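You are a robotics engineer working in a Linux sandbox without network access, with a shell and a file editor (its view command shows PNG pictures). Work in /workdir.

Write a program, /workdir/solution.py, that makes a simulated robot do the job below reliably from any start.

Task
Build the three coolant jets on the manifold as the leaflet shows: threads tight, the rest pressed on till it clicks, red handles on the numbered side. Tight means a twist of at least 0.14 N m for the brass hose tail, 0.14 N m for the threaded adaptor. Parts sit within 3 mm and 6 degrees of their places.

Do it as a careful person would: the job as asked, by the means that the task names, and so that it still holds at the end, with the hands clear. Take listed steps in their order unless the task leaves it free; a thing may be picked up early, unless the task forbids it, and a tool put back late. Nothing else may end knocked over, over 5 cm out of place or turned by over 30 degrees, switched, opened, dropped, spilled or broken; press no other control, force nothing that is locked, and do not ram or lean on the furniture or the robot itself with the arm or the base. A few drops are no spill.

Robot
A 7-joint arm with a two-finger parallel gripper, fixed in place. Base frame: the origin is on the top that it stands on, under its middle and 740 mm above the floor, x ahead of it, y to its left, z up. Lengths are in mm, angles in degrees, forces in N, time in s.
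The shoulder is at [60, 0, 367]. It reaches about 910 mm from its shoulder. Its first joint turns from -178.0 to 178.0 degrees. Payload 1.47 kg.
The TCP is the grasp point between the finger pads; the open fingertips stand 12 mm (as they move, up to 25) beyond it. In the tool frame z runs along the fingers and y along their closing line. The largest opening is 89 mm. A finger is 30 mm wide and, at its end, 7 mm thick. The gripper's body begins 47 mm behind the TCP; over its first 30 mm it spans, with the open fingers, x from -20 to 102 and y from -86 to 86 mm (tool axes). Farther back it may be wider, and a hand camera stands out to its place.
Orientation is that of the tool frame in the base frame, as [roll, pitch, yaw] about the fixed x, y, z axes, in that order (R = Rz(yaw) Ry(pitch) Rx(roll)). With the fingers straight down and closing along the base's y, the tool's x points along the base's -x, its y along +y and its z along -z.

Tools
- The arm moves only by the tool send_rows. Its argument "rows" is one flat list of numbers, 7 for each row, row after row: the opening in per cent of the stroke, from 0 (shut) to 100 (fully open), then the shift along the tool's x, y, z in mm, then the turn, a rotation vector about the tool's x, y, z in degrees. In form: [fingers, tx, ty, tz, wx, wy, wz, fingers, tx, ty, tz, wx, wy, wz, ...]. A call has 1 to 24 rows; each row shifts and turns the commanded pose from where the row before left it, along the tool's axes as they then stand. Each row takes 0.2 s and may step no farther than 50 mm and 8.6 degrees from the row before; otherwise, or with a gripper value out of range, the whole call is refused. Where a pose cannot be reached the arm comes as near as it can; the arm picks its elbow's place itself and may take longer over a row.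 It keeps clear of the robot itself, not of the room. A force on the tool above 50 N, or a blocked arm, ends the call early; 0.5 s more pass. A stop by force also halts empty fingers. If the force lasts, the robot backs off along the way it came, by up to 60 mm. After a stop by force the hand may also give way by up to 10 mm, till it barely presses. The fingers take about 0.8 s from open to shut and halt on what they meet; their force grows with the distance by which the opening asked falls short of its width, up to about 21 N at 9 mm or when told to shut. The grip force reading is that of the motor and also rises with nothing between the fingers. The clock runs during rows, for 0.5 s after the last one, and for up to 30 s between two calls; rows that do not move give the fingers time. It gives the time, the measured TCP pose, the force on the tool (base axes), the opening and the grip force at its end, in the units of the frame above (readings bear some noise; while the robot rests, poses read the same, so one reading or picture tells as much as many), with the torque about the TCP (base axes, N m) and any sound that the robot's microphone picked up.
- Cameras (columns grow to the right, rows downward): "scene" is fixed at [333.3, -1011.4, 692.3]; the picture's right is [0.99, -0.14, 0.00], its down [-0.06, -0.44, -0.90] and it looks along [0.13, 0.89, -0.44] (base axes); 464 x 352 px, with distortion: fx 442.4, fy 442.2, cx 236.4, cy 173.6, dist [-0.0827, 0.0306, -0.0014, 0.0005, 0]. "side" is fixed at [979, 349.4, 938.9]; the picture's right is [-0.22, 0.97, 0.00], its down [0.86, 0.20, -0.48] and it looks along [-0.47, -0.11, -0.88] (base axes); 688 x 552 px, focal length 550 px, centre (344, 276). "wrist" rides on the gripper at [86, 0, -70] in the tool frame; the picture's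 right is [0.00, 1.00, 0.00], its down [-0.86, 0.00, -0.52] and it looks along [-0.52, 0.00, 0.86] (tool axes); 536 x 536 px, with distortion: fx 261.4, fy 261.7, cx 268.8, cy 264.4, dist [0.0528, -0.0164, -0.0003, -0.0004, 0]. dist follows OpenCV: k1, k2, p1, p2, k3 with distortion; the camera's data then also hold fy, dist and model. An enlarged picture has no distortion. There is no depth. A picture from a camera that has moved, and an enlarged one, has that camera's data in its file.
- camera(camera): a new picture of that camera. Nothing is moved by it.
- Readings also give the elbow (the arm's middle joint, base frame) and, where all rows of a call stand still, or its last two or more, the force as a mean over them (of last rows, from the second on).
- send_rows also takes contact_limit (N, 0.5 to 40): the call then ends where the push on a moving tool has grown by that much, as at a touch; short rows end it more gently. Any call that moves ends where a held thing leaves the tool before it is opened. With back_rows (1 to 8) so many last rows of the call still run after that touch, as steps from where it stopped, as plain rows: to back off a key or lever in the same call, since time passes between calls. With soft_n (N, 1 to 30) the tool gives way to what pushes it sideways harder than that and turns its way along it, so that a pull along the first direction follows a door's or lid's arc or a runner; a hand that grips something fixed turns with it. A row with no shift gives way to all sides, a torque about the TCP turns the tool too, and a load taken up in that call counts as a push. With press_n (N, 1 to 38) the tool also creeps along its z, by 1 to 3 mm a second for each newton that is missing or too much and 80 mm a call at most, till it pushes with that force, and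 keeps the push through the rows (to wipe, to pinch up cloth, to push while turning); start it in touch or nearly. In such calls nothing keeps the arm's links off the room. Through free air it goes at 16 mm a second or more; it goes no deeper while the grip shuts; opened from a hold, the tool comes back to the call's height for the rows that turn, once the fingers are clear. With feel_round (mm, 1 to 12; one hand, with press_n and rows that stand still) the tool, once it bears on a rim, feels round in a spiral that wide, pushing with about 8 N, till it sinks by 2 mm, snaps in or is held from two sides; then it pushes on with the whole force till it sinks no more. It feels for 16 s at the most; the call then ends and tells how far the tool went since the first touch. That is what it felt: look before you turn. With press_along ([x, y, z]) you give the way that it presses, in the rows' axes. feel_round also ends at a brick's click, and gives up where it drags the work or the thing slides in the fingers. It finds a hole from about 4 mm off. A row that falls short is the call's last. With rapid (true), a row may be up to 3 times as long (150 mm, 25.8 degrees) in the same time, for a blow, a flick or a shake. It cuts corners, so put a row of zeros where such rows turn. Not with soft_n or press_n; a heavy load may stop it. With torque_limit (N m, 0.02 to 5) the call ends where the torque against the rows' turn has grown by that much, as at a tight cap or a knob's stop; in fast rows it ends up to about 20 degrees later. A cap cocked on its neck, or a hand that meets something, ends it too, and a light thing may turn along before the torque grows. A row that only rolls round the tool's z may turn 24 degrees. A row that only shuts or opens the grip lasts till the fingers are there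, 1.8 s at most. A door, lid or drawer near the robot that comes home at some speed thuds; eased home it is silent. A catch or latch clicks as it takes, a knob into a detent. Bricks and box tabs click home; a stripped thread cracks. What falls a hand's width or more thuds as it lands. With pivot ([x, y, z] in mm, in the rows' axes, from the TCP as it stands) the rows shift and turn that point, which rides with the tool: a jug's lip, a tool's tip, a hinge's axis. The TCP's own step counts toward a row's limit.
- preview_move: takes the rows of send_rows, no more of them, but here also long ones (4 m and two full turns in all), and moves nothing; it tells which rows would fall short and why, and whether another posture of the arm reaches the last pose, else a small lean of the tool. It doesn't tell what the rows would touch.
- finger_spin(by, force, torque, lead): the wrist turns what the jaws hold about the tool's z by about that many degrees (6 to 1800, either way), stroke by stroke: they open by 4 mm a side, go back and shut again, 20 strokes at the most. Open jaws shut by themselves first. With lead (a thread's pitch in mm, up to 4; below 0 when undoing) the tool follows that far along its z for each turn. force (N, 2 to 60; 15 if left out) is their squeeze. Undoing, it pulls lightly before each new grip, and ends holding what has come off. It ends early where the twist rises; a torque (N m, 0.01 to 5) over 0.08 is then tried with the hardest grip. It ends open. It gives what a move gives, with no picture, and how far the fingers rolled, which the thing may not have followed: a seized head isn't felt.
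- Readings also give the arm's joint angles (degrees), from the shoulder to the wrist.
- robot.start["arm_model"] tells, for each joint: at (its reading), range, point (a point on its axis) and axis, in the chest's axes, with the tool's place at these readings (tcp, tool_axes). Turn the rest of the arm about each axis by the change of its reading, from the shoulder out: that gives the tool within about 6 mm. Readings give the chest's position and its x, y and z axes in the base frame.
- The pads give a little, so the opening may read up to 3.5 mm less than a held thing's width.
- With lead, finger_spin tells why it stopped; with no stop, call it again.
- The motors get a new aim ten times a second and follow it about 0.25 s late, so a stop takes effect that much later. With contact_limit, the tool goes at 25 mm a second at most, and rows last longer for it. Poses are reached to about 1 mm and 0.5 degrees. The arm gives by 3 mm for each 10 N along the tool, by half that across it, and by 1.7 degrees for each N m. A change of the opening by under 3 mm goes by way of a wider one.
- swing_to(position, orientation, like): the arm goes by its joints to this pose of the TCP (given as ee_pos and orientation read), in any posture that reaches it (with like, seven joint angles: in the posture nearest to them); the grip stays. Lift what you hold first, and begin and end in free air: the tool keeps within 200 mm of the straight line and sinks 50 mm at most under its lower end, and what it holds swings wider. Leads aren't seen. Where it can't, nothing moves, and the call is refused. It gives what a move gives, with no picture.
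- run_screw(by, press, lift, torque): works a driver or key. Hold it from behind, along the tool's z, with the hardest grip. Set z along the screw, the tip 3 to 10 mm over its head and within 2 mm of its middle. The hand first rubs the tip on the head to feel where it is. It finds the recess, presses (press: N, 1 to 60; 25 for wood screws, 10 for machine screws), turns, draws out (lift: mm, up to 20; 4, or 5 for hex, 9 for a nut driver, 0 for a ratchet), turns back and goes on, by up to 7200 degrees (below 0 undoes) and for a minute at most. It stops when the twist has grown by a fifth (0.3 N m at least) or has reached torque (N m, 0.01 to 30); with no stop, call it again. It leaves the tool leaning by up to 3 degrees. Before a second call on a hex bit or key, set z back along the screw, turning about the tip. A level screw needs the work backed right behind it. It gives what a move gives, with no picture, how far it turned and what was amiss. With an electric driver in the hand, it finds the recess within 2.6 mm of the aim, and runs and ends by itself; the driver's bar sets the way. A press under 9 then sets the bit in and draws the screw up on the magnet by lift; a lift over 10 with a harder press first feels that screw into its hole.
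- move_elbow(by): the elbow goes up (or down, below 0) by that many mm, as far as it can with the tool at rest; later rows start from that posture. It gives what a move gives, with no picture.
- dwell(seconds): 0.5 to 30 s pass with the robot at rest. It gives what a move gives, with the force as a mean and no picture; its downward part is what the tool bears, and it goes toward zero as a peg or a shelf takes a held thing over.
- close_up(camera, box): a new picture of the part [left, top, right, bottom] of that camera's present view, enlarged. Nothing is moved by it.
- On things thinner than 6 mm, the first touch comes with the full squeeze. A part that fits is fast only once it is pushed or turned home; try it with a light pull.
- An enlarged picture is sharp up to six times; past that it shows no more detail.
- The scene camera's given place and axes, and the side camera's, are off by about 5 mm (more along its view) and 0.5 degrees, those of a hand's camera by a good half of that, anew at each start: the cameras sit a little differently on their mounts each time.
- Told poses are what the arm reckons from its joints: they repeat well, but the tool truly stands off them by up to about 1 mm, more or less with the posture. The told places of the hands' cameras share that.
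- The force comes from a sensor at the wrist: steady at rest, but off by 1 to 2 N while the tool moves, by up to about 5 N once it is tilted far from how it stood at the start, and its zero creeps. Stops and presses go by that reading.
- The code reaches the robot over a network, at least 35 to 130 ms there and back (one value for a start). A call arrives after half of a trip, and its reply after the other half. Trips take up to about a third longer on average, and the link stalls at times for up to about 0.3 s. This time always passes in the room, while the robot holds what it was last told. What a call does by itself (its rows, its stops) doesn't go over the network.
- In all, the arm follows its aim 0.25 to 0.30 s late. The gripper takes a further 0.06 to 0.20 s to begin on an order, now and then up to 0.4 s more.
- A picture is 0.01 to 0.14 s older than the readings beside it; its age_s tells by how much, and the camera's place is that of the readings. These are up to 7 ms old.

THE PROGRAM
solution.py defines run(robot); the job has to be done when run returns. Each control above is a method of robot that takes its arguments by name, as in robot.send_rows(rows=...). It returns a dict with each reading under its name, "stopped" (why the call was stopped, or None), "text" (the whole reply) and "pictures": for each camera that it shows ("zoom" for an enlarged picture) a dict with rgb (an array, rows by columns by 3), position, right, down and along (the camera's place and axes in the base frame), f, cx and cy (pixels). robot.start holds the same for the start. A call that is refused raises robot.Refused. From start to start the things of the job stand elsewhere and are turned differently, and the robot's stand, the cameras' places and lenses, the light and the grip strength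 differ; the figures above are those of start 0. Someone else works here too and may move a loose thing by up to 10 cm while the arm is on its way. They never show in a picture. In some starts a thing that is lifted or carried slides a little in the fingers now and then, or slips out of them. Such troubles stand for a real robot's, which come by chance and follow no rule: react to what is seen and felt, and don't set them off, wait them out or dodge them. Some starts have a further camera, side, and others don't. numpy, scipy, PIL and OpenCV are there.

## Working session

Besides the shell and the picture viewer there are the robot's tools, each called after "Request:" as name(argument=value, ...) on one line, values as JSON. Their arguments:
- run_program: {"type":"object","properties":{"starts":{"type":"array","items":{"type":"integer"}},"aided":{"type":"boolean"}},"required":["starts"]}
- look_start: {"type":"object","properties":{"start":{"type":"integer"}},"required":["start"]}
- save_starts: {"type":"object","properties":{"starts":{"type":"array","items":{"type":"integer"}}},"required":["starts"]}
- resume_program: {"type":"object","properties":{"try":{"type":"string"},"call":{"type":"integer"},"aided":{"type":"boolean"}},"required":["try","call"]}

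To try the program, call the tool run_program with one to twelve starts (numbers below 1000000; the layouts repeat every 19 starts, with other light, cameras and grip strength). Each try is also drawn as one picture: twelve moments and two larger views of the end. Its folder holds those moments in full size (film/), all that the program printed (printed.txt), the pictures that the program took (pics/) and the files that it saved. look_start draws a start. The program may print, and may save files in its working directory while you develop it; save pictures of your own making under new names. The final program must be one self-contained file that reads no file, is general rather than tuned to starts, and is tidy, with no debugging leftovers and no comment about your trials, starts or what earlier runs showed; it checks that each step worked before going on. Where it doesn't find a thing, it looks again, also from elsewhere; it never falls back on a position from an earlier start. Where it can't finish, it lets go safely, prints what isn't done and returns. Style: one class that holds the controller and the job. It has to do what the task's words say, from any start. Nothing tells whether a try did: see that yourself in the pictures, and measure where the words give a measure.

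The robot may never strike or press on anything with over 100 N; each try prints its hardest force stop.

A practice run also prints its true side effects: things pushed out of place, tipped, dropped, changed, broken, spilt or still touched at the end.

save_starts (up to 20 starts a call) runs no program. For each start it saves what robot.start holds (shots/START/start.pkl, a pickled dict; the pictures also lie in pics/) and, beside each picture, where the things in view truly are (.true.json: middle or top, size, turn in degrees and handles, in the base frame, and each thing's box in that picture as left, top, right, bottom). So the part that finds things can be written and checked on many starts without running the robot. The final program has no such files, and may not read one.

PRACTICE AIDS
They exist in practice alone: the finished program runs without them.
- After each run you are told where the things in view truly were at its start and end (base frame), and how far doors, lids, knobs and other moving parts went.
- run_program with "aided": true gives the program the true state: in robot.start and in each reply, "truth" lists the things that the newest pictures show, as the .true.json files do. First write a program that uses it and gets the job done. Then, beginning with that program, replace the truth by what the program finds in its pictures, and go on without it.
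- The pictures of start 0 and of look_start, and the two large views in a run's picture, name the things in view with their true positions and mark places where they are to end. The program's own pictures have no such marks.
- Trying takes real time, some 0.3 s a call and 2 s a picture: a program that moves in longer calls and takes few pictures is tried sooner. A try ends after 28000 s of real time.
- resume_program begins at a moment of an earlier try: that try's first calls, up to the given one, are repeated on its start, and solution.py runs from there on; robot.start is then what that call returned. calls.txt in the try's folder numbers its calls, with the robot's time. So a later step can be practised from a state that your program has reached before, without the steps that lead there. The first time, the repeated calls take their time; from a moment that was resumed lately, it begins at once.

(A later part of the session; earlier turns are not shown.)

```bash
cd /workdir; cat dev/src/70_job.py
```

```text
    # Picking up and putting down

    @staticmethod
    def in_world(held, view):
        return Record(form=held.form, foot=view.tcp + view.tool @ held.foot, axes=view.tool @ held.axes)

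    def grasps(self, part):
        """Ways to take a part that keep the hand clear of all else, the best first."""
        solids, screens = self.obstacles(without=[part]), self.screens
        handle = solids_of(part)[1:] if part.form is VALVE and standing(part) else []
        out_of_reach = set()
        for grip in self.grips[part.form.name]:
            if standing(part) and abs(grip.tilt) > 54:
                continue
            gap = grip.width + 17 + 4 * threaded(part.form) + 10 * (part.form is VALVE and not standing(part))
            shut, spread = self.hand_points(grip.width), self.hand_points(gap)
            poses = np.array([pose for pose in grip_poses(part, grip) if lowest(shut, pose) > 1.3
                              and tuple(pose[3:].round()) not in out_of_reach]).reshape(-1, 5)
            if not len(poses):
                continue
            poses = poses[(distances(carried(spread, poses), solids).min(1) > 2.5)
                          & (distances(carried(shut, poses), handle).min(1, initial=9) > 2)]
            options = []
            for pose in poses:
                axes = tool_axes(pose)
                load = Record(form=part.form, foot=(part.foot - pose[:3]) @ axes, axes=axes.T @ part.axes)
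                if not grip.lays and lowest(shut, placing_pose(load, np.zeros(3), 0)) < 1.3:
                    continue
                points = self.hand_points(gap, load)
                for slanted in (False, True)[:1 + (abs(pose[4]) > 5)]:
                    hover = hover_over(pose, points, slanted)
                    room = distances(carried(spread, np.linspace(hover, pose, 7)), solids).min()
                    if room > 2.5 and distances(carried(points_of(load), np.linspace(hover, pose, 4)[:3]), solids).min() > 2:
                        cost = (abs(wrap(self.bearing(pose) + 180 - pose[3])) / 60 - min(room, 9) / 2
                                + abs(wrap(pose[3] - self.pose[3])) / 90
                                + 5 * blocked(self.eye_at(hover), middle_of(part)[None], screens)[0]
                                + 12 * len(handle) * abs(load.axes[1, 1]))
                        options.append(Record(grip=grip, gap=gap, pose=pose, hover=hover, cost=cost))
                        break
            for option in sorted(options, key=lambda option: option.cost):
                if self.plain_joints(option.pose) is None or self.plain_joints(option.hover) is None:
                    out_of_reach.add(tuple(option.pose[3:].round()))
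                else:
                    yield option

    def approach(self, part):
        """Brings the open hand over a part, and gives the grasp that is to follow; those that failed come last."""
        untried = (grasp for grasp in self.grasps(part)
                   if not any((abs(wrap(grasp.pose - pose)) < [20, 20, 20, 25, 12]).all() for pose in self.failed))
        for grasp in chain(islice(untried, 40), islice(self.grasps(part), 10 * bool(self.failed))):
            if abs(self.state["finger_gap"] - grasp.gap) > 3:
                self.set_gap(grasp.gap)
            if self.go(grasp.hover, grasp.pose):
                return grasp
        raise Setback(f"no way was found to take a {part.form.name}")

    def pick(self, part):
        """Takes a loose part, after a last look at it from close by."""
        self.untwist()
        grasp = self.approach(part)
        for _ in range(3):
            view = self.snap(middle_of(part), 60)
            self.notice(view)
            alike = [other for other in self.loose if other.form is part.form]
            found = min(alike, key=lambda other: length(middle_of(other) - middle_of(part)), default=None)
            if found is None or length(middle_of(found) - middle_of(part)) > 40:
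                self.failed.append(grasp.pose)
                raise Setback(f"a {part.form.name} is no longer where it was", part.foot)
            part, grasp = found, self.approach(found)
            if length(self.tcp - view.tcp) < 25 and (self.axes.T @ view.tool).trace() > 2.7:
                break
        self.failed.append(grasp.pose)
        self.reach(grasp.pose, step=10, contact_limit=6)
        self.set_gap(0)
        if not self.holding or self.state["finger_gap"] > grasp.grip.width + 11:
            raise Setback(f"the fingers did not close on the {part.form.name}", part.foot)
        self.loose = [other for other in self.loose if other is not part]
        self.held = Record(form=part.form, foot=(part.foot - self.tcp) @ self.axes, axes=self.axes.T @ part.axes,
                           width=self.state["finger_gap"], tilt=grasp.pose[4], direct=grasp.grip.direct and standing(part))
        self.held.foot[1] -= middle_of(self.held)[1]
        self.reach(grasp.hover, step=20)
        self.failed = []

    def check_held(self, view):
        """Measures how the held part sits in the fingers; of fits that are nearly as good, the least moved one counts."""
        held, tool = self.held, view.tool
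        told = self.in_world(held, view)
        middle, ray = middle_of(told), unit(middle_of(told) - view.eye)
        scale = scale_at(view, middle)
        turns = [tool[:, 1]] + [told.axes[:, 2]] * (held.form is VALVE)
        guesses = []
        for tilt in (0, 10, -10, 20, -20, 35, -35, 50, -50, 70, -70, 90, -90):
            for depth in (0, 5, 10, -5):
                axes = rotvec(tool[:, 1] * tilt) @ told.axes
                foot = middle + ray * depth - axes[:, 2] * held.form.height / 2
                shift, score = match(view, contour(view, held.form, foot, axes), 0.5 * scale, 12 * scale)
                guesses.append((score, foot + view.axes[:, :2] @ shift / scale, axes))
        fits = [refine(view, held.form, foot, axes, tool.T, turns)
                for _, foot, axes in sorted(guesses, key=lambda guess: -guess[0])[:4]]
        unslid = refine(view, held.form, told.foot, told.axes, np.eye(3)[:2], turns)
        unslid = refine(view, held.form, unslid.foot, unslid.axes, tool.T, turns, reaches=(0.7, 0.5, 0.5))
        best = max(fits + [unslid], key=lambda fit: fit.score + 0.04 * (fit is unslid)
                   - 0.015 * length(middle_of(fit) - middle) - 0.12 * length(fit.axes[:, 2] - told.axes[:, 2]))
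        if held.form is VALVE:
            turn_handle(view, best)
            best = refine(view, VALVE, best.foot, best.axes, tool.T, [tool[:, 1], best.axes[:, 2]], reaches=(1.2, 0.7, 0.5))
        if best.score > 0.35:
            held.foot, held.axes = (best.foot - view.tcp) @ tool, tool.T @ best.axes
        return best.score

    def let_go(self):
        """Opens the fingers, and gives the part as they left it."""
        part = self.in_world(self.held, Record(tcp=self.tcp, tool=self.axes))
        gap, self.held = self.held.width + 16, None
        self.set_gap(gap)
        return part

    def free_places(self):
        """Places on the bench, between the things that stood on it, where a part is easy to take; the best first."""
        cells = np.stack(np.meshgrid(np.arange(-400, 401, 15), np.arange(-175, 201, 15), 0), -1).reshape(-1, 3)
        cells = cells @ self.manifold.axes.T + self.manifold.foot
        cells = cells[(cells[:, :2] @ self.bench[:, :2].T + self.bench[:, 2]).max(1) < -5]
        cells = cells[(self.radius(cells) > 270) & (self.radius(cells) < 660)]
        room = distances(cells[:, None] + UP * np.array([[3], [30], [70]]), self.obstacles(), 70).min(1)
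        room = np.minimum(room, np.min([length((cells - port.place)[:, :2]) for port in self.ports], 0) - 55)
        cost = length((cells - self.tcp)[:, :2]) / 15 - room
        return cells[room > 28][np.argsort(cost[room > 28])]

    def raised_places(self):
        """Free places between the holes of the strip and the block, where a far tilted hand is above the other parts."""
        places = np.array([thing.foot + thing.axes @ [(first[0] + second[0]) / 2, 0, first[1]]
                           for thing in filter(None, (self.strip, self.manifold))
                           for first, second in zip(thing.form.rings, thing.form.rings[1:])])
        return places[distances(places[:, None] + UP * np.array([[22], [45]]), self.obstacles()).min(1) > 20]

    def left_at(self, pose):
        """How the held part comes to rest when it is let go at a pose."""
        part = self.in_world(self.held, Record(tcp=pose[:3], tool=tool_axes(pose)))
        if part.axes[2, 2] > 0.7:
            part.foot[2], part.axes = max(self.supports(part.foot, 5)), turn(2, heading(part.axes[:, 0]))
        return part

    def handy(self, part, strictly):
        """Whether a part can be taken; strictly: for mounting if it stands, for standing it up if it lies."""
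        grasp = next(self.grasps(part), None)
        if grasp is None or abs(wrap(self.bearing(part.foot) + 180 - grasp.pose[3])) > 140:
            return False
        return not strictly or (grasp.grip.direct if standing(part) else not grasp.grip.lays)

    def carry_to_free_place(self):
        """Brings the held part over a place from which it can be taken in a better grip; gives the place and the yaw."""
        places, turns = self.free_places(), np.array(sorted(range(-165, 166, 15), key=abs))
        for tried, step, least, strictly in ((places[:150:3], 30, 8, True), (self.raised_places(), 15, 6, True),
                                             (places[1::2], 15, 5, False)):
            for place in tried:
                for yaw in self.bearing(place) + 180 + turns[turns % step == 0]:
                    pose, hover, room = self.landing(place, yaw)
                    if room < least or self.plain_joints(pose) is None:
                        continue
                    left = self.left_at(pose)
                    if (standing(left) or not place[2]) and self.handy(left, strictly) and self.go(hover, pose):
                        return place, yaw
        raise Setback(f"no free place was found for a {self.held.form.name}")

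    def put_down(self):
        """Sets the held part down on the bench."""
        place, yaw = self.carry_to_free_place()
        view = self.snap(place + UP * 45, 75, fingers=False)
        self.check_held(view)
        self.notice(view)
        pose, hover, room = self.landing(place, yaw)
        if room < 3:
            raise Setback("the place chosen for a part is not free")
        self.reach(hover, raised(pose, 5), step=15)
        self.move(raised(pose, -0.5), step=1.0, contact_limit=3)
        self.loose.append(self.left_at(self.pose))
        self.let_go()
        self.reach(hover, step=15)

    def landing(self, foot, yaw, without=()):
        """The pose that sets the held part on a place, the pose over it, and the open hand's room to its sides."""
        pose, shut = placing_pose(self.held, foot, yaw), self.hand_points(self.held.width, self.held)
        pose[2] += max(0.0, foot[2] + 1.2 - lowest(self.hand_points(self.held.width), pose))
        hover = hover_over(pose, shut)
        clouds = carried(self.hand_points(self.held.width + 16), np.linspace(hover, pose, 6))
        clouds[..., 2] = np.maximum(clouds[..., 2], foot[2] + 8.5)
        return pose, hover, distances(clouds, self.obstacles(without)).min()

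    # Building

    @staticmethod
    def seat(port, below):
        """Where the foot of a part ends up that goes on top of so many others."""
        if not below:
            return port.place - UP * THREAD_DEPTH
        under = port.parts[below - 1]
        return under.foot + under.axes[:, 2] * (under.form.height - SNAP_DEPTH)

    def in_the_way(self, port, form):
        """A loose part that the fingers could touch while they work at a port."""
        tips = self.seat(port, len(port.parts)) + UP * (form.grip + FINGERTIP)
        clouds = carried(self.hand_points(41), np.array([[*tips, yaw, 0] for yaw in range(0, 360, 20)]))
        return next((part for part in self.loose if distances(clouds, solids_of(part)).min() < 2.5), None)

    def fetch(self, port, form):
        """Ends with a part of this shape in a grip fit for mounting it; tells whether there was one."""
        for _ in range(8):
            if self.held and not (self.held.form is form and self.held.direct):
                self.put_down()
            if self.held:
                return True
            part = self.in_the_way(port, form)
            if part and part.form is not form:
                self.pick(part)
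                continue
            if not any(other.form is form for other in self.loose):
                self.search(port.place)
            alike = [other for other in self.loose if other.form is form]
            if not alike:
                return False
            self.pick(part or min(alike, key=lambda other: length((other.foot - port.place)[:2])))
        raise Setback(f"no {form.name} could be taken in a grip fit for mounting")

    def mounting_yaws(self):
        along = heading(self.manifold.axes[:, 0])
        if self.held.form is VALVE:
            return [along - heading(tool_axes(placing_pose(self.held, np.zeros(3), 0)) @ self.held.axes[:, 0])]
        if threaded(self.held.form):
            return self.spinning_yaw(self.manifold.foot) + np.array([0, -30, 30, -60, 60, -90, -120, -150])
        return along + np.array([90, -90, 60, 120, -60, -120, 0, 180])

    def spinning_yaw(self, place):
        """The yaw from which the wrist's strokes swing evenly about the middle of its range."""
        return self.bearing(place) + 180 + SPIN_STROKE / 2

    def carry_over(self, port, seat, height):
        """Brings the held part so high over its seat, if need be from a fresh posture; gives the hand's yaw."""
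        for afresh in (False, True):
            if afresh:
                self.take_posture(self.bearing(seat))
            for yaw in self.mounting_yaws():
                pose, _, room = self.landing(seat, yaw, port.parts)
                if room > 1 and self.go(raised(pose, height), pose):
                    return yaw
        self.held.direct = False
        raise Setback(f"the {self.held.form.name} can't be brought to its place in this grip")

    def mount_on(self, port):
        """Sets the held part into its port or presses it onto its jet, and lets go of it."""
        form, seat = self.held.form, self.seat(port, len(port.parts))
        depth = THREAD_DEPTH if threaded(form) else SNAP_DEPTH
        yaw = self.carry_over(port, seat, depth + 26)
        view = self.snap(seat + UP * (depth + 14 + form.height / 2), 50, fingers=False)
        self.check_held(view)
        under = port.parts[-1] if port.parts else Record(form=PORT, foot=port.place, axes=np.eye(3))
        fit = refine(view, under.form, under.foot, under.axes, np.eye(3)[:2], [])
        if fit.score > 0.45 and length(fit.foot - under.foot) < 4:
            seat = seat + fit.foot - under.foot
        pose = placing_pose(self.held, seat, self.mounting_yaws()[0] if form is VALVE else yaw)
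        if abs(pose[4]) > 15:
            self.held.direct = False
            raise Setback(f"the {form.name} has turned in the fingers")
        self.reach(raised(pose, depth + 3), step=12, within=0.8)
        if threaded(form):
            self.set_in(pose)
        fast = not threaded(form) and self.push(pose[:3], 20)
        part = self.let_go()
        part.fast, part.turned = fast, 0.0
        port.parts.append(part)
        self.reach(raised(self.pose, form.height - form.grip + CLEARANCE), step=15)

    def set_in(self, seated):
        """Lowers a threaded part into its port till it rests on the thread."""
        resting = raised(seated, THREAD_DEPTH - THREAD_FREE)
        self.move(raised(resting, -1), step=1.5, contact_limit=4)
        if self.tcp[2] > resting[2] + 2.5:
            self.send(self.still(4), press_n=8, feel_round=4)
        if self.tcp[2] > resting[2] + 2.5:
            self.held.direct = False
            raise Setback(f"the {self.held.form.name} did not go into its port")

    def push(self, home, hardest):
        """Pushes down toward a place till a part clicks; tells whether one did.

        A jet comes apart when it is bent, so the hand gives way to what it feels from the side.
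        """
        clicks, slack = self.clicks, self.force
        for _ in range(40):
            felt = self.force - slack
            if self.clicks > clicks or felt[2] > hardest or self.tcp[2] < home[2] - 6:
                break
            sideways = 0.5 * felt + 0.4 * (home - self.tcp)
            down = (2.0 if felt[2] < 1.2 else 1.3) * np.clip(1.6 - 0.5 * length(felt[:2]), 0, 1)
            self.nudge(np.r_[sideways[:2], -down])
        self.nudge(self.tcp - 0.7 * UP - self.commanded[0])
        return self.clicks > clicks

    def hover_above(self, part, turned):
        """Brings the open hand right over a part on the manifold, turned by about so much."""
        place = part.foot + UP * (part.form.height + CLEARANCE + FINGERTIP)
        if turned or length(self.tcp - place) > 15:
            yaws = self.pose[3] + turned + np.array([0, -140, 40, -40, 100, -100, 180])
            if not any(self.go(np.r_[place, yaw, 0]) for yaw in yaws):
                raise Setback(f"no way was found to the {part.form.name} on the manifold")

    def check_top(self, part, seat):
        """Measures the pose of the part that went on last, if need be from a second side; tells whether it is there."""
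        turns = [UP] if threaded(part.form) else np.eye(3)[:2 + bool(part.form.symmetry)]
        for turned in (0, 70):
            self.hover_above(part, turned)
            view = self.snap(middle_of(part), 40)
            fits = []
            for rise in (0, 4, 8, 11):
                fit = fit_standing(view, part.form, seat + UP * rise, 3)
                for _ in range(2):
                    fit = refine(view, part.form, fit.foot, fit.axes, np.eye(3), turns)
                fits.append(fit)
            fit = max(fits, key=lambda fit: fit.score)
            if judge(view, fit) > 0.45:
                joint = fit.foot + fit.axes[:, 2] * JOINT
                ray = joint - view.eye
                part.foot = fit.foot - ray * ((joint - seat)[:2] @ ray[:2]) / (ray[:2] @ ray[:2])
                part.axes = fit.axes
                return True
        return False

    def close_in(self, part, gap, yaw):
        """Brings the open fingers down round a part on the manifold, at about this yaw; gives the height they came from."""
        grip, height = self.grips[part.form.name][0], self.tcp[2]
        poses = grip_poses(part, grip)
        poses = poses[np.argsort(abs(wrap(poses[:, 3] - yaw)))][:3]
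        if abs(wrap(poses[0, 3] - self.pose[3])) > 45:
            self.untwist()
        self.set_gap(gap)
        for pose in poses:
            pose[4] = np.degrees(np.arcsin(part.axes[:, 2] @ level(pose[3])))
            pose[:3] = part.foot - tool_axes(pose) @ grip.foot
            pose[:3] += tool_axes(pose)[:, 1] * (tool_axes(pose)[:, 1] @ (middle_of(part) - pose[:3]))
            if self.go(np.r_[pose[:2], height, pose[3:]], pose):
                self.reach(pose, step=10, contact_limit=6)
                return height
        raise Setback(f"no way was found to the {part.form.name} on the manifold")

    def tighten(self, part):
        """Screws a part in, quickly at first; tells whether the twist at the wrist rose to what is tight."""
        height = self.close_in(part, 38, self.spinning_yaw(part.foot))
        spread, slack = self.opening, self.state["ft_torque"][2]
        self.opening = 0.0

        def turning(by, step):
            return [[0, 0, 0, THREAD_LEAD * step / 360, 0, 0, step]] * round(by / step)

        back = [[spread, 0, 0, 0, 0, 0, 0]] + [[spread, 0, 0, 0, 0, 0, -24]] * round(SPIN_STROKE / 24)
        for _ in range(12):
            step = 24 if part.turned + SPIN_STROKE < THREAD_TURN - 90 else 4
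            if self.send(self.still() + turning(SPIN_STROKE, step) + back, torque_limit=0.08):
                break
            part.turned += SPIN_STROKE
        for _ in range(16):
            tight = self.state["ft_torque"][2] - slack > TIGHT
            if tight or self.send(turning(2.5, 2.5)):
                break
        self.set_gap(38)
        self.commanded = self.tcp, self.axes
        self.reach(np.r_[self.tcp[:2], height, self.pose[3], 0], step=15)
        return tight

    def press_top(self, part, rise):
        """Presses a perched part home with the shut fingers; tells whether it clicked."""
        above = self.pose
        touch = np.r_[part.foot + UP * (part.form.height + FINGERTIP), above[3], 0]
        self.set_gap(0)
        self.reach(raised(touch, 3), within=0.8)
        clicked = self.push(touch[:3] - UP * rise, 35)
        self.reach(raised(touch, 12))
        self.set_gap(42)
        self.reach(above)
        return clicked

    def twist(self, valve, askew):
        """Turns a valve on its ball by so much."""
        height = self.close_in(valve, 42, heading(valve.axes[:, 0]) + 90)
        self.set_gap(0)
        self.move(self.pose + [0, 0, 0, askew, 0], step=2)
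        self.set_gap(42)
        self.reach(np.r_[self.tcp[:2], height, self.pose[3], 0], step=15)

    def secure(self, port):
        """Checks the part that went on last, and works on it till it is fast and rightly turned; tells whether it is."""
        part, seat = port.parts[-1], self.seat(port, len(port.parts) - 1)
        for attempt in range(6):
            if self.pops:
                part.fast, self.pops = False, 0
            if not self.check_top(part, seat):
                if not part.fast:
                    port.parts.pop()
                    raise Setback(f"the {part.form.name} did not stay in its place", port.place)
                part.foot = seat
            rise = part.foot[2] - seat[2]
            askew = wrap(heading(self.manifold.axes[:, 0]) - heading(part.axes[:, 0])) * (part.form is VALVE)
            if threaded(part.form) and not (part.fast and rise < 2):
                part.fast = self.tighten(part)
            elif not part.fast:
                part.fast = self.press_top(part, rise)
            elif abs(askew) > (3.5 if attempt < 3 else 6):
                self.twist(part, askew)
            else:
                upright = lean_of(part) < 7
                part.foot, part.axes = seat, turn(2, heading(part.axes[:, 0]))
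                return upright
        return False

    def recover(self, port, form, place):
        """After a setback: backs away upward, and looks for what may have moved or fallen."""
        fell_in_place = False
        if self.held and not self.holding:
            part, self.held = self.in_world(self.held, Record(tcp=self.tcp, tool=self.axes)), None
            fell_in_place = part.form is form and length((part.foot - port.place)[:2]) < 12
            self.call("dwell", seconds=2)
        if not self.held:
            self.set_gap(45)
        rise = TRAVEL_FLOOR - lowest(self.hand_points(self.state["finger_gap"], self.held), self.pose)
        self.move(raised(self.pose, max(rise, 30)), step=15, contact_limit=10)
        if fell_in_place:
            part.foot, part.fast, part.turned = self.seat(port, len(port.parts)), False, 0.0
            port.parts.append(part)
        elif self.held:
            self.take_posture(self.bearing(self.manifold.foot))
        else:
            self.look_around(place)

    def look_around(self, place):
        """Looks at the bench round a place, and farther if a part is still lacking."""
        self.untwist()
        view = self.look(place * [1, 1, 0] + UP * (max(self.supports(place, 15)) + 15), 150, 330)
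        if view:
            self.notice(view)
        else:
            self.take_posture(self.bearing(self.manifold.foot))
        self.search(place)

    def add(self, port, form):
        """Adds one part to a port or its jet; tells whether it is fast there."""
        count, trouble = len(port.parts) + 1, None
        for _ in range(12):
            try:
                if trouble:
                    self.recover(port, form, trouble[1] if len(trouble) > 1 else self.tcp)
                if len(port.parts) < count:
                    if not self.fetch(port, form):
                        return False
                    self.mount_on(port)
                return self.secure(port)
            except Setback as setback:
                trouble = setback.args
                print(f"Trying again, as {trouble[0]}.")
        return False

    def withdraw(self):
        """Sets down whatever the fingers still hold, and takes the hand well clear of the work."""
        try:
            if self.held and self.holding:
                self.put_down()
            self.held = None
            self.set_gap(45)
            self.move(raised(self.pose, 30), step=15, contact_limit=10)
            self.go(raised(self.pose, 70))
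        except Setback as setback:
            print(f"The hand is not clear, as {setback.args[0]}.")

    def build(self):
        """Does the job step by step; gives what is left undone, if anything."""
        if not self.survey():
            return "everything, as the manifold was not found"
        for form, numbers in STEPS:
            for number in numbers:
                if not self.add(self.ports[number], form):
                    return f"the {form.name} at port {number or 'IN'}, and all that follows"
        return None

    def run(self):
        undone = self.build()
        self.withdraw()
        print(f"Not done: {undone}." if undone else "The three jets are built.")
```

```bash
cd /workdir; cat dev/src/10_head.py dev/src/20_shapes.py dev/src/40_arm.py
```

```text
"""Builds three coolant jets on a manifold. Lengths are in mm, angles in degrees.

A tool pose is (x, y, z, yaw, tilt): the closing line stays level, the hand camera looks toward
yaw, and a positive tilt raises the camera's side of the hand. A thing's pose is the place of its
foot and a rotation whose z runs from the foot to the top.
"""
from itertools import chain, islice
from types import SimpleNamespace as Record

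import cv2
import numpy as np
from scipy.optimize import least_squares
from scipy.spatial import ConvexHull
from scipy.spatial.transform import Rotation

UP = np.array([0.0, 0.0, 1.0])
FINGERS_DOWN = np.diag([-1.0, 1.0, -1.0])
STROKE = 89.0
FINGERTIP = 24.8
PORT_PITCH = 70.0
BLOCK_TOP = 36.0
PLATE_TOP = 6.0
STRIP_TOP = 12.0
ELBOW_ROOM = 160.0
LEAST_TILT, MOST_TILT = -42.0, 66.0
LYING_LEAN = 97.0
TRAVEL_FLOOR = 62.0
THREAD_FREE = 6.0
THREAD_DEPTH = 10.0
THREAD_LEAD = 1.33
THREAD_TURN = 1080.0
TIGHT = 0.21
SPIN_STROKE = 120.0
SNAP_DEPTH = 11.5
CLEARANCE = 22.0
JOINT = 6.2


class Setback(Exception):
    """A step did not go as planned and has to be taken again."""


# Geometry

def turn(axis, angle):
    """Rotation matrices about a coordinate axis (0, 1 or 2) for one angle or an array of them."""
    angle = np.radians(angle)
    i, j = (axis + 1) % 3, (axis + 2) % 3
    matrix = np.zeros(np.shape(angle) + (3, 3))
    matrix[..., axis, axis] = 1
    matrix[..., i, i] = matrix[..., j, j] = np.cos(angle)
    matrix[..., j, i] = np.sin(angle)
    matrix[..., i, j] = -np.sin(angle)
    return matrix


def rotvec(vector):
    return Rotation.from_rotvec(vector, degrees=True).as_matrix()


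def wrap(angle, period=360.0):
    return (angle + period / 2) % period - period / 2


def heading(vector):
    return np.degrees(np.arctan2(vector[..., 1], vector[..., 0]))


def level(angle):
    """The level unit vector with this heading."""
    return turn(2, angle)[..., 0]


def length(vector):
    return np.linalg.norm(vector, axis=-1)


def unit(vector):
    return vector / np.maximum(length(vector), 1e-9)[..., None]


def tool_axes(pose):
    pose = np.asarray(pose, float)
    return turn(2, pose[..., 3]) @ FINGERS_DOWN @ turn(1, pose[..., 4])


def raised(pose, by):
    return pose + np.array([0, 0, by, 0, 0])


# Shapes: a turned profile of (z, radius), prisms of (corners, z from, z to), rings of (x, z, radius)

def ball(centre):
    return [(centre + z, np.sqrt(9.75 ** 2 - z * z)) for z in (-6.5, -4.6, -2.4, 0, 2, 3.8, 5.3)]


def socket(z):
    return [(z, 12.2), (z + 1.5, 12.75), (z + 9, 12.75), (z + 13, 11.3), (z + 17.7, 7.3)]


def oblong(half_x, half_y, y=0.0):
    return np.array([[half_x, y - half_y], [half_x, y + half_y], [-half_x, y + half_y], [-half_x, y - half_y]])


def shape(profile=(), prisms=(), rings=(), **facts):
    profile = np.array(profile, float).reshape(-1, 2)
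    return Record(profile=profile, prisms=prisms, rings=rings, **facts)


def part_shape(name, colour, profile, bore, prisms=(), **facts):
    height, rim = profile[-1]
    return shape(profile, prisms, [(0, height, rim), (0, height, bore)], name=name, colour=colour,
                 height=height, **facts)


HEXAGON = level(30.0 + 60 * np.arange(6))[:, :2] * 12.5 / np.cos(np.pi / 6)
THREAD = [(0, 7.3), (1, 7.8), (10, 7.8)]
BARBS = [(21, 5.6), (25.9, 5.6), (26, 6.6), (33, 5.6), (33.1, 6.6), (40, 5.6), (40.1, 6.6), (46.6, 5.6)]

# A part's grip is the height of the fingertips over its foot, its lean one from which it rights itself.
TAIL = part_shape("brass hose tail", "yellow", THREAD + BARBS, 4.3, [(HEXAGON, 10, 21)],
                  symmetry=60, grip=12, lean=8)
ADAPTOR = part_shape("threaded adaptor", "black", THREAD + [(21, 7.3)] + ball(31.2), 6, [(HEXAGON, 10, 21)],
                     symmetry=60, grip=12, lean=8)
VALVE = part_shape("coolant valve", "black",
                   socket(0)[:-1] + [(14, 11.4), (32.5, 11.4), (34.5, 9.8), (34.6, 7.3)] + ball(45.2), 6,
                   [(oblong(2.5, 3.6, -16.9), 14.5, 35.5)], symmetry=360, grip=16, lean=12)
GREY = part_shape("long grey hose piece", "grey", socket(0) + [(20.4, 8.5)] + socket(20.5) + ball(47.2), 6,
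                  symmetry=0, grip=19, lean=12)
GREEN = part_shape("short green hose piece", "green", socket(0) + ball(26.7), 6, symmetry=0, grip=2, lean=24)
NOZZLE = part_shape("yellow nozzle", "yellow", socket(0) + [(38, 4.2)], 2.9, symmetry=0, grip=2, lean=30)
STEPS = [(TAIL, [0])] + [(form, [1, 2, 3]) for form in (ADAPTOR, VALVE, GREY, GREEN, NOZZLE)]

MANIFOLD = shape(prisms=[(oblong(159.5, 34.2), 0, PLATE_TOP), (oblong(129.5, 18.7), PLATE_TOP, BLOCK_TOP)],
                 rings=[(PORT_PITCH * (i - 1.5), BLOCK_TOP, 9.0) for i in range(4)])
PORT = shape(rings=[(0, 0, 9.0)])
STRIP = shape(prisms=[(oblong(112.5, 20), 0, STRIP_TOP)],
              rings=[(57.5 * (i - 1.5), STRIP_TOP, 8.7) for i in range(4)])
LEAFLET = shape(prisms=[(oblong(210.5, 151, 151), -0.3, 0)], lean=60.0)


def threaded(form):
    return form.symmetry == 60


def inside(form, points):
    """Which points, in the shape's own frame, lie within it."""
    z = points[..., 2]
    hit = np.zeros(z.shape, bool)
    if len(form.profile):
        radius = np.interp(z, *form.profile.T, left=0, right=0)
        hit |= length(points[..., :2]) < radius - 0.15
    for corners, low, high in form.prisms:
        sides = unit(np.roll(corners, -1, 0) - corners)
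        normals = np.c_[sides[:, 1], -sides[:, 0]]
        within = (points[..., :2] @ normals.T < (corners * normals).sum(1) - 0.15).all(-1)
        hit |= within & (z > low + 0.15) & (z < high - 0.15)
    return hit


def outline(form, eye, spacing):
    """Points and tangents of the edges that show from eye, all in the shape's own frame."""
    points, tangents = [], []

    def circle(x, z, radius):
        way = level(np.linspace(0, 360, max(16, int(2 * np.pi * radius / min(spacing, 2))), endpoint=False))
        return way * radius + [x, 0, z], np.cross(UP, way) * 2 * np.pi * radius / len(way), way

    def line(a, b):
        count = max(1, int(round(length(b - a) / spacing)))
        points.append(a + np.outer((np.arange(count) + 0.5) / count, b - a))
        tangents.append(np.tile((b - a) / count, (count, 1)))

    for x, z, radius in form.rings:
        if eye[2] > z:
            rim, along, _ = circle(x, z, radius)
            points.append(rim)
            tangents.append(along)
    if len(form.profile):
        steps = np.diff(np.vstack([[0, 0], form.profile, [form.height, 0]]), axis=0)
        for i, (z, radius) in enumerate(form.profile):
            (dz0, dr0), (dz1, dr1) = steps[i], steps[i + 1]
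            faint = np.hypot(dz0, dr0) < 1.05
            if dr0 * dz1 > dr1 * dz0 and not faint and not (dz1 == 0 and eye[2] > z):
                rim, along, way = circle(0, z, radius)
                below = ((way * dz0 - UP * dr0) * (eye - rim)).sum(1) > 0
                above = ((way * dz1 - UP * dr1) * (eye - rim)).sum(1) > 0
                keep = (below != above) | (below & above & (i == 0))
                points.append(rim[keep])
                tangents.append(along[keep])
            if dz1 > 0.5:
                cosine = (radius - dr1 / dz1 * (z - eye[2])) / max(length(eye[:2]), 1e-6)
                for side in (1, -1) if abs(cosine) < 1 else ():
                    way = level(heading(eye) + side * np.degrees(np.arccos(cosine)))
                    line(way * radius + UP * z, way * (radius + dr1) + UP * (z + dz1))
    for corners, low, high in form.prisms:
        corners = np.c_[corners, np.zeros(len(corners))]
        following = np.roll(corners, -1, 0)
        facing = (np.cross(following - corners, UP) * (eye - corners)).sum(1) > 0
        for i, (a, b) in enumerate(zip(corners, following)):
            if facing[i] or eye[2] > high:
                line(a + UP * high, b + UP * high)
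            if facing[i] or eye[2] < low:
                line(a + UP * low, b + UP * low)
            if facing[i] != facing[i - 1]:
                line(a + UP * low, a + UP * high)
    points, tangents = np.vstack(points), np.vstack(tangents)
    rays = points[:, None] + unit(eye - points)[:, None] * np.arange(0.8, 50, 1.5)[:, None]
    shown = ~inside(form, rays).any(1)
    return points[shown], tangents[shown]


# The arm and what is in its way

def arm_frames(model, joints):
    """Joint points, joint axes, and the tool's place and axes, from the chest, at these angles."""
    axes, shift = np.eye(3), np.zeros(3)
    points, lines = [], []
    for point, line, step in zip(model.points, model.axes, rotvec(model.axes * (joints - model.at)[:, None])):
        points.append(axes @ point + shift)
        lines.append(axes @ line)
        shift = shift + axes @ (point - step @ point)
        axes = axes @ step
    return np.array(points), np.array(lines), axes @ model.tcp + shift, axes @ model.tool


def follow(model, joints, poses, rounds=8, slack=0.0):
    """The joint angles and joint points along poses, by least joint motion; None if out of reach."""
    track, (low, high) = [], model.limits.T
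    for place, axes in zip(poses[:, :3] - model.chest, tool_axes(poses)):
        for attempt in range(rounds + 1):
            points, lines, tcp, tool = arm_frames(model, joints)
            error = np.r_[(place - tcp) / 300, Rotation.from_matrix(axes @ tool.T).as_rotvec()]
            if length(error) < 0.004:
                break
            if attempt == rounds:
                return None
            jacobian = np.vstack([np.cross(lines, tcp - points).T / 300, lines.T])
            step = jacobian.T @ np.linalg.solve(jacobian @ jacobian.T + 4e-4 * np.eye(6), error)
            joints = joints + np.degrees(step / max(1.0, abs(step).max() / 0.4))
        if (joints < low - slack).any() or (joints > high + slack).any():
            return None
        track.append((joints, points + model.chest))
    return np.array([joints for joints, _ in track]), np.array([points for _, points in track])


def in_steps(poses, step=45.0, angle=8.0):
    """The poses after the first, with more between them so that no step is longer than given."""
    dense = []
    for start, end in zip(poses[:-1], poses[1:]):
        change = end - start
        count = int(np.ceil(max(length(change[:3]) / step, length(change[3:]) / angle, 1e-6)))
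        dense.extend(start + change * (k + 1) / count for k in range(count))
    return np.array(dense)


def hand_boxes(gap):
    """Boxes (low corner, high corner) in the tool frame that enclose the hand at this opening."""
    tip = FINGERTIP - 55 + np.sqrt(55 ** 2 - (gap / 2 - 8.2) ** 2) + 0.2
    boxes = [((-22, -52, -90), (30, 52, -47)), ((-36, -52, -150), (36, 52, -90)),
             ((-58, -19, -127), (-34, 19, -88)), ((70, -15, -108), (106, 15, -60)),
             ((30, -6, -130), (80, 6, -95)), ((-40, -40, -290), (40, 40, -150))]
    for side in (1, -1):
        for half, out, low, high in ((15, 7, -13, 0), (15, 14, -42, -13), (16, 24, -55, -42), (9, 50, -85, -55)):
            inner, outer = sorted((side * gap / 2, side * (gap / 2 + out)))
            boxes.append(((-half, inner, tip + low), (half, outer, tip + high)))
    return np.array(boxes, float)


def skin(boxes):
    """Points on the faces of boxes, the closer together the nearer a box is to the fingertips."""
    points = []
    for low, high in boxes:
        counts = np.ceil((high - low) / np.interp(high[2], [-150, -90, 0], [30, 14, 8])).astype(int) + 1
        grid = np.stack(np.meshgrid(*map(np.linspace, low, high, counts)), -1).reshape(-1, 3)
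        points.append(grid[(np.isclose(grid, low) | np.isclose(grid, high)).any(1)])
    return np.vstack(points)


def solid(centre, half, axes=np.eye(3), radius=0.0, owner=None):
    """A box, widened all round its z by a radius."""
    centre, half = np.array(centre, float), np.array(half, float)
    extent = abs(axes) @ (half + [radius, radius, 0])
    return Record(centre=centre, half=half, axes=axes, radius=radius, owner=owner,
                  low=centre - extent, high=centre + extent)


def solids_of(thing):
    """Solids that enclose a thing."""
    form, solids = thing.form, []
    if len(form.profile):
        half = form.height / 2
        solids.append(solid(thing.foot + thing.axes[:, 2] * half, (0, 0, half), thing.axes,
                            form.profile[:, 1].max(), thing))
    for corners, low, high in form.prisms:
        first, last = np.r_[corners.min(0), low], np.r_[corners.max(0), high]
        centre, half = thing.foot + thing.axes @ (first + last) / 2, (last - first) / 2
        if len(corners) == 4:
            solids.append(solid(centre, half, thing.axes, 0, thing))
        else:
            solids.append(solid(centre, half * UP, thing.axes, length(corners).max(), thing))
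    return solids


def corners_of(body):
    """Points whose hull is a solid, with more between its ends."""
    rim = level(np.arange(0, 360, 22.5))
    rim = rim * body.radius + np.sign(rim.round(3)) * body.half
    return np.vstack([rim + UP * z for z in np.linspace(-1, 1, 9) * body.half[2]]) @ body.axes.T + body.centre


def distances(clouds, solids, cap=30.0):
    """The least distance from each cloud of points to each solid, up to a cap."""
    result = np.full((len(clouds), len(solids)), cap)
    low, high = clouds.min(1), clouds.max(1)
    for k, body in enumerate(solids):
        near = ((low < body.high + cap) & (high > body.low - cap)).all(1)
        if near.any():
            local = np.maximum(abs((clouds[near] - body.centre) @ body.axes) - body.half, 0)
            side = np.maximum(np.hypot(local[..., 0], local[..., 1]) - body.radius, 0)
            result[near, k] = np.minimum(np.hypot(side, local[..., 2]).min(1), cap)
    return result


def carried(points, poses):
    """Where points of the tool frame are at each pose."""
    return points @ np.swapaxes(tool_axes(poses), 1, 2) + poses[:, None, :3]


def grips_of(form):
    """Ways to hold a part that squeeze it squarely, the best first.

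    A grip gives the part's foot in the tool frame and the tool's tilt at which the part is upright.
    The direct ones are fit for mounting it; those that lay it can only move it on its side. One that
    takes a lying part by its ends gives the part's middle and the tool's own tilt instead.
    """
    along, across = np.meshgrid(np.arange(0.25, form.height, 0.5), np.arange(-12, 12.1))
    radius = np.interp(along, *form.profile.T)
    radius[threaded(form) & (along > 10) & (along < 21)] = 12.5
    half = np.sqrt(np.maximum(radius ** 2 - across ** 2, 0))
    grips = []
    for tilt in (0, 12, -12, 24, -24, 34, -34, 44, -42, 54, 60, *np.arange(0, form.lean + 1, 4) + MOST_TILT, 90, 106, 125, -90, -106):
        up, side = turn(1, -tilt) @ -UP, turn(1, -tilt)[:, 0] * (1 if tilt >= 0 else -1)
        corner = np.array([-15 if tilt >= 0 else 15, 0, FINGERTIP])
        lays = abs(tilt) > MOST_TILT + form.lean or tilt < LEAST_TILT
        for height in np.arange(-14, 30, 4) if lays else np.union1d(np.arange(2, 42, 4 if abs(tilt) < 60 else 2), form.grip):
            for offset in np.arange(-3, 22, 6) if abs(tilt) < 60 else np.arange(-15, 7, 1.0):
                foot = corner - up * height + side * offset
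                x, z = (foot[k] + up[k] * along + side[k] * across for k in (0, 2))
                beyond = np.maximum(abs(x) - 15, z - FINGERTIP)
                width = 2 * half[beyond < 1].max(initial=0)
                cover = -beyond[(across == 0) & (2 * half > width - 0.8)]
                if width > 12 and (cover > 1).sum() >= 5:
                    contact = np.clip(np.clip(cover, 0, 6).sum() / 12, 1.5, 10)
                    direct = tilt == 0 and height == form.grip and abs(foot[0]) < 7
                    cost = (10 * (not direct) + 10 * lays + abs(tilt) / 12 + (26 - width) / 6 + 6 / contact
                            + abs(height - form.grip) / 30 + abs(foot[0]) / 10 * (tilt == 0))
                    grips.append(Record(tilt=tilt, foot=foot, width=width, direct=direct, lays=lays, ends=False, cost=cost))
        for offset in (0, 4, -4, -8) if abs(tilt) < 55 else ():
            middle = corner + up * 9.5 + side * (max(0.0, 15 - 0.38 * abs(tilt)) + offset)
            grips.append(Record(tilt=tilt, middle=middle, width=form.height, direct=False, lays=True, ends=True,
                                cost=27 + abs(tilt) / 12 + abs(offset) / 4))
    return sorted(grips, key=lambda grip: grip.cost)


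def grip_poses(part, grip):
    """The tool poses at which a grip takes a part as it stands or lies."""
    axis, form, tilts = part.axes[:, 2], part.form, grip.tilt
    own = heading(part.axes[:, 0])
    if grip.ends:
        yaws = heading(axis) + np.array([] if standing(part) else [90, -90])
    elif not standing(part):
        yaws, tilts = heading(axis) + np.array([180, 0]), grip.tilt + np.array([-1, 1]) * lean_of(part)
    elif threaded(form):
        yaws = own + np.arange(30, 390, 60.0)
    elif form is VALVE and grip.direct:
        yaws = own + 90 + np.array([0, 8, -8, 15, -15])
    else:
        yaws = own + np.arange(0, 360, 15.0)
    poses = np.c_[np.zeros((len(yaws), 3)), yaws, np.broadcast_to(tilts, yaws.shape)]
    place, in_tool = (middle_of(part), grip.middle) if grip.ends else (part.foot, grip.foot)
    poses[:, :3] = place - tool_axes(poses) @ in_tool
    if grip.ends:
        poses[:, 2] += max(0.0, points_of(part)[:, 2].min() + 11.5 - place[2])
    return poses[(poses[:, 4] > LEAST_TILT - 4) & (poses[:, 4] <= MOST_TILT)]


def placing_pose(held, place, yaw):
    """The tool pose that stands a held part on a place, or lays it there if the tool can't tilt so far."""
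    upright = np.degrees(np.arctan2(held.axes[0, 2], -held.axes[2, 2]))
    tilt, anchor = np.clip(upright, LEAST_TILT, MOST_TILT), held.foot
    if abs(held.axes[1, 2]) > 0.7:
        tilt, anchor = held.tilt, middle_of(held)
    elif abs(upright - tilt) > held.form.lean + 5:
        tilt, anchor = upright - np.sign(upright) * LYING_LEAN, middle_of(held)
    pose = np.array([0, 0, 0, yaw, tilt])
    pose[:3] = np.r_[(place - tool_axes(pose) @ anchor)[:2], place[2] - lowest(points_of(held), pose)]
    return pose


def lowest(points, pose):
    return (points @ tool_axes(pose)[2]).min() + pose[2]


def hover_over(pose, points, slanted=False):
    """The pose from which to come in on a pose, straight down or along the fingers."""
    way = -tool_axes(pose)[:, 2] if slanted else UP
    return np.r_[pose[:3] + way / way[2] * max(TRAVEL_FLOOR - lowest(points, pose), 25), pose[3:]]


def blocked(eye, targets, solids):
    """Which targets a solid hides from an eye."""
    steps = np.r_[np.arange(12, 130, 9), np.arange(135, 420, 24)][:, None]
    steps = np.minimum(steps, length(eye - targets)[:, None, None])
    return distances(targets[:, None] + unit(eye - targets)[:, None] * steps, solids, 1.0).min(1) < 1


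STAND = [solid((-5, 45, 80), (136, 176, 21)), solid((0, 0, 30), (0, 0, 30), radius=112),
         solid((60, 0, 108), (0, 0, 8), radius=66), solid((60, 0, 265), (0, 0, 165), radius=56),
         solid((-95, 170, 600), (0, 0, 500), radius=45)]
```

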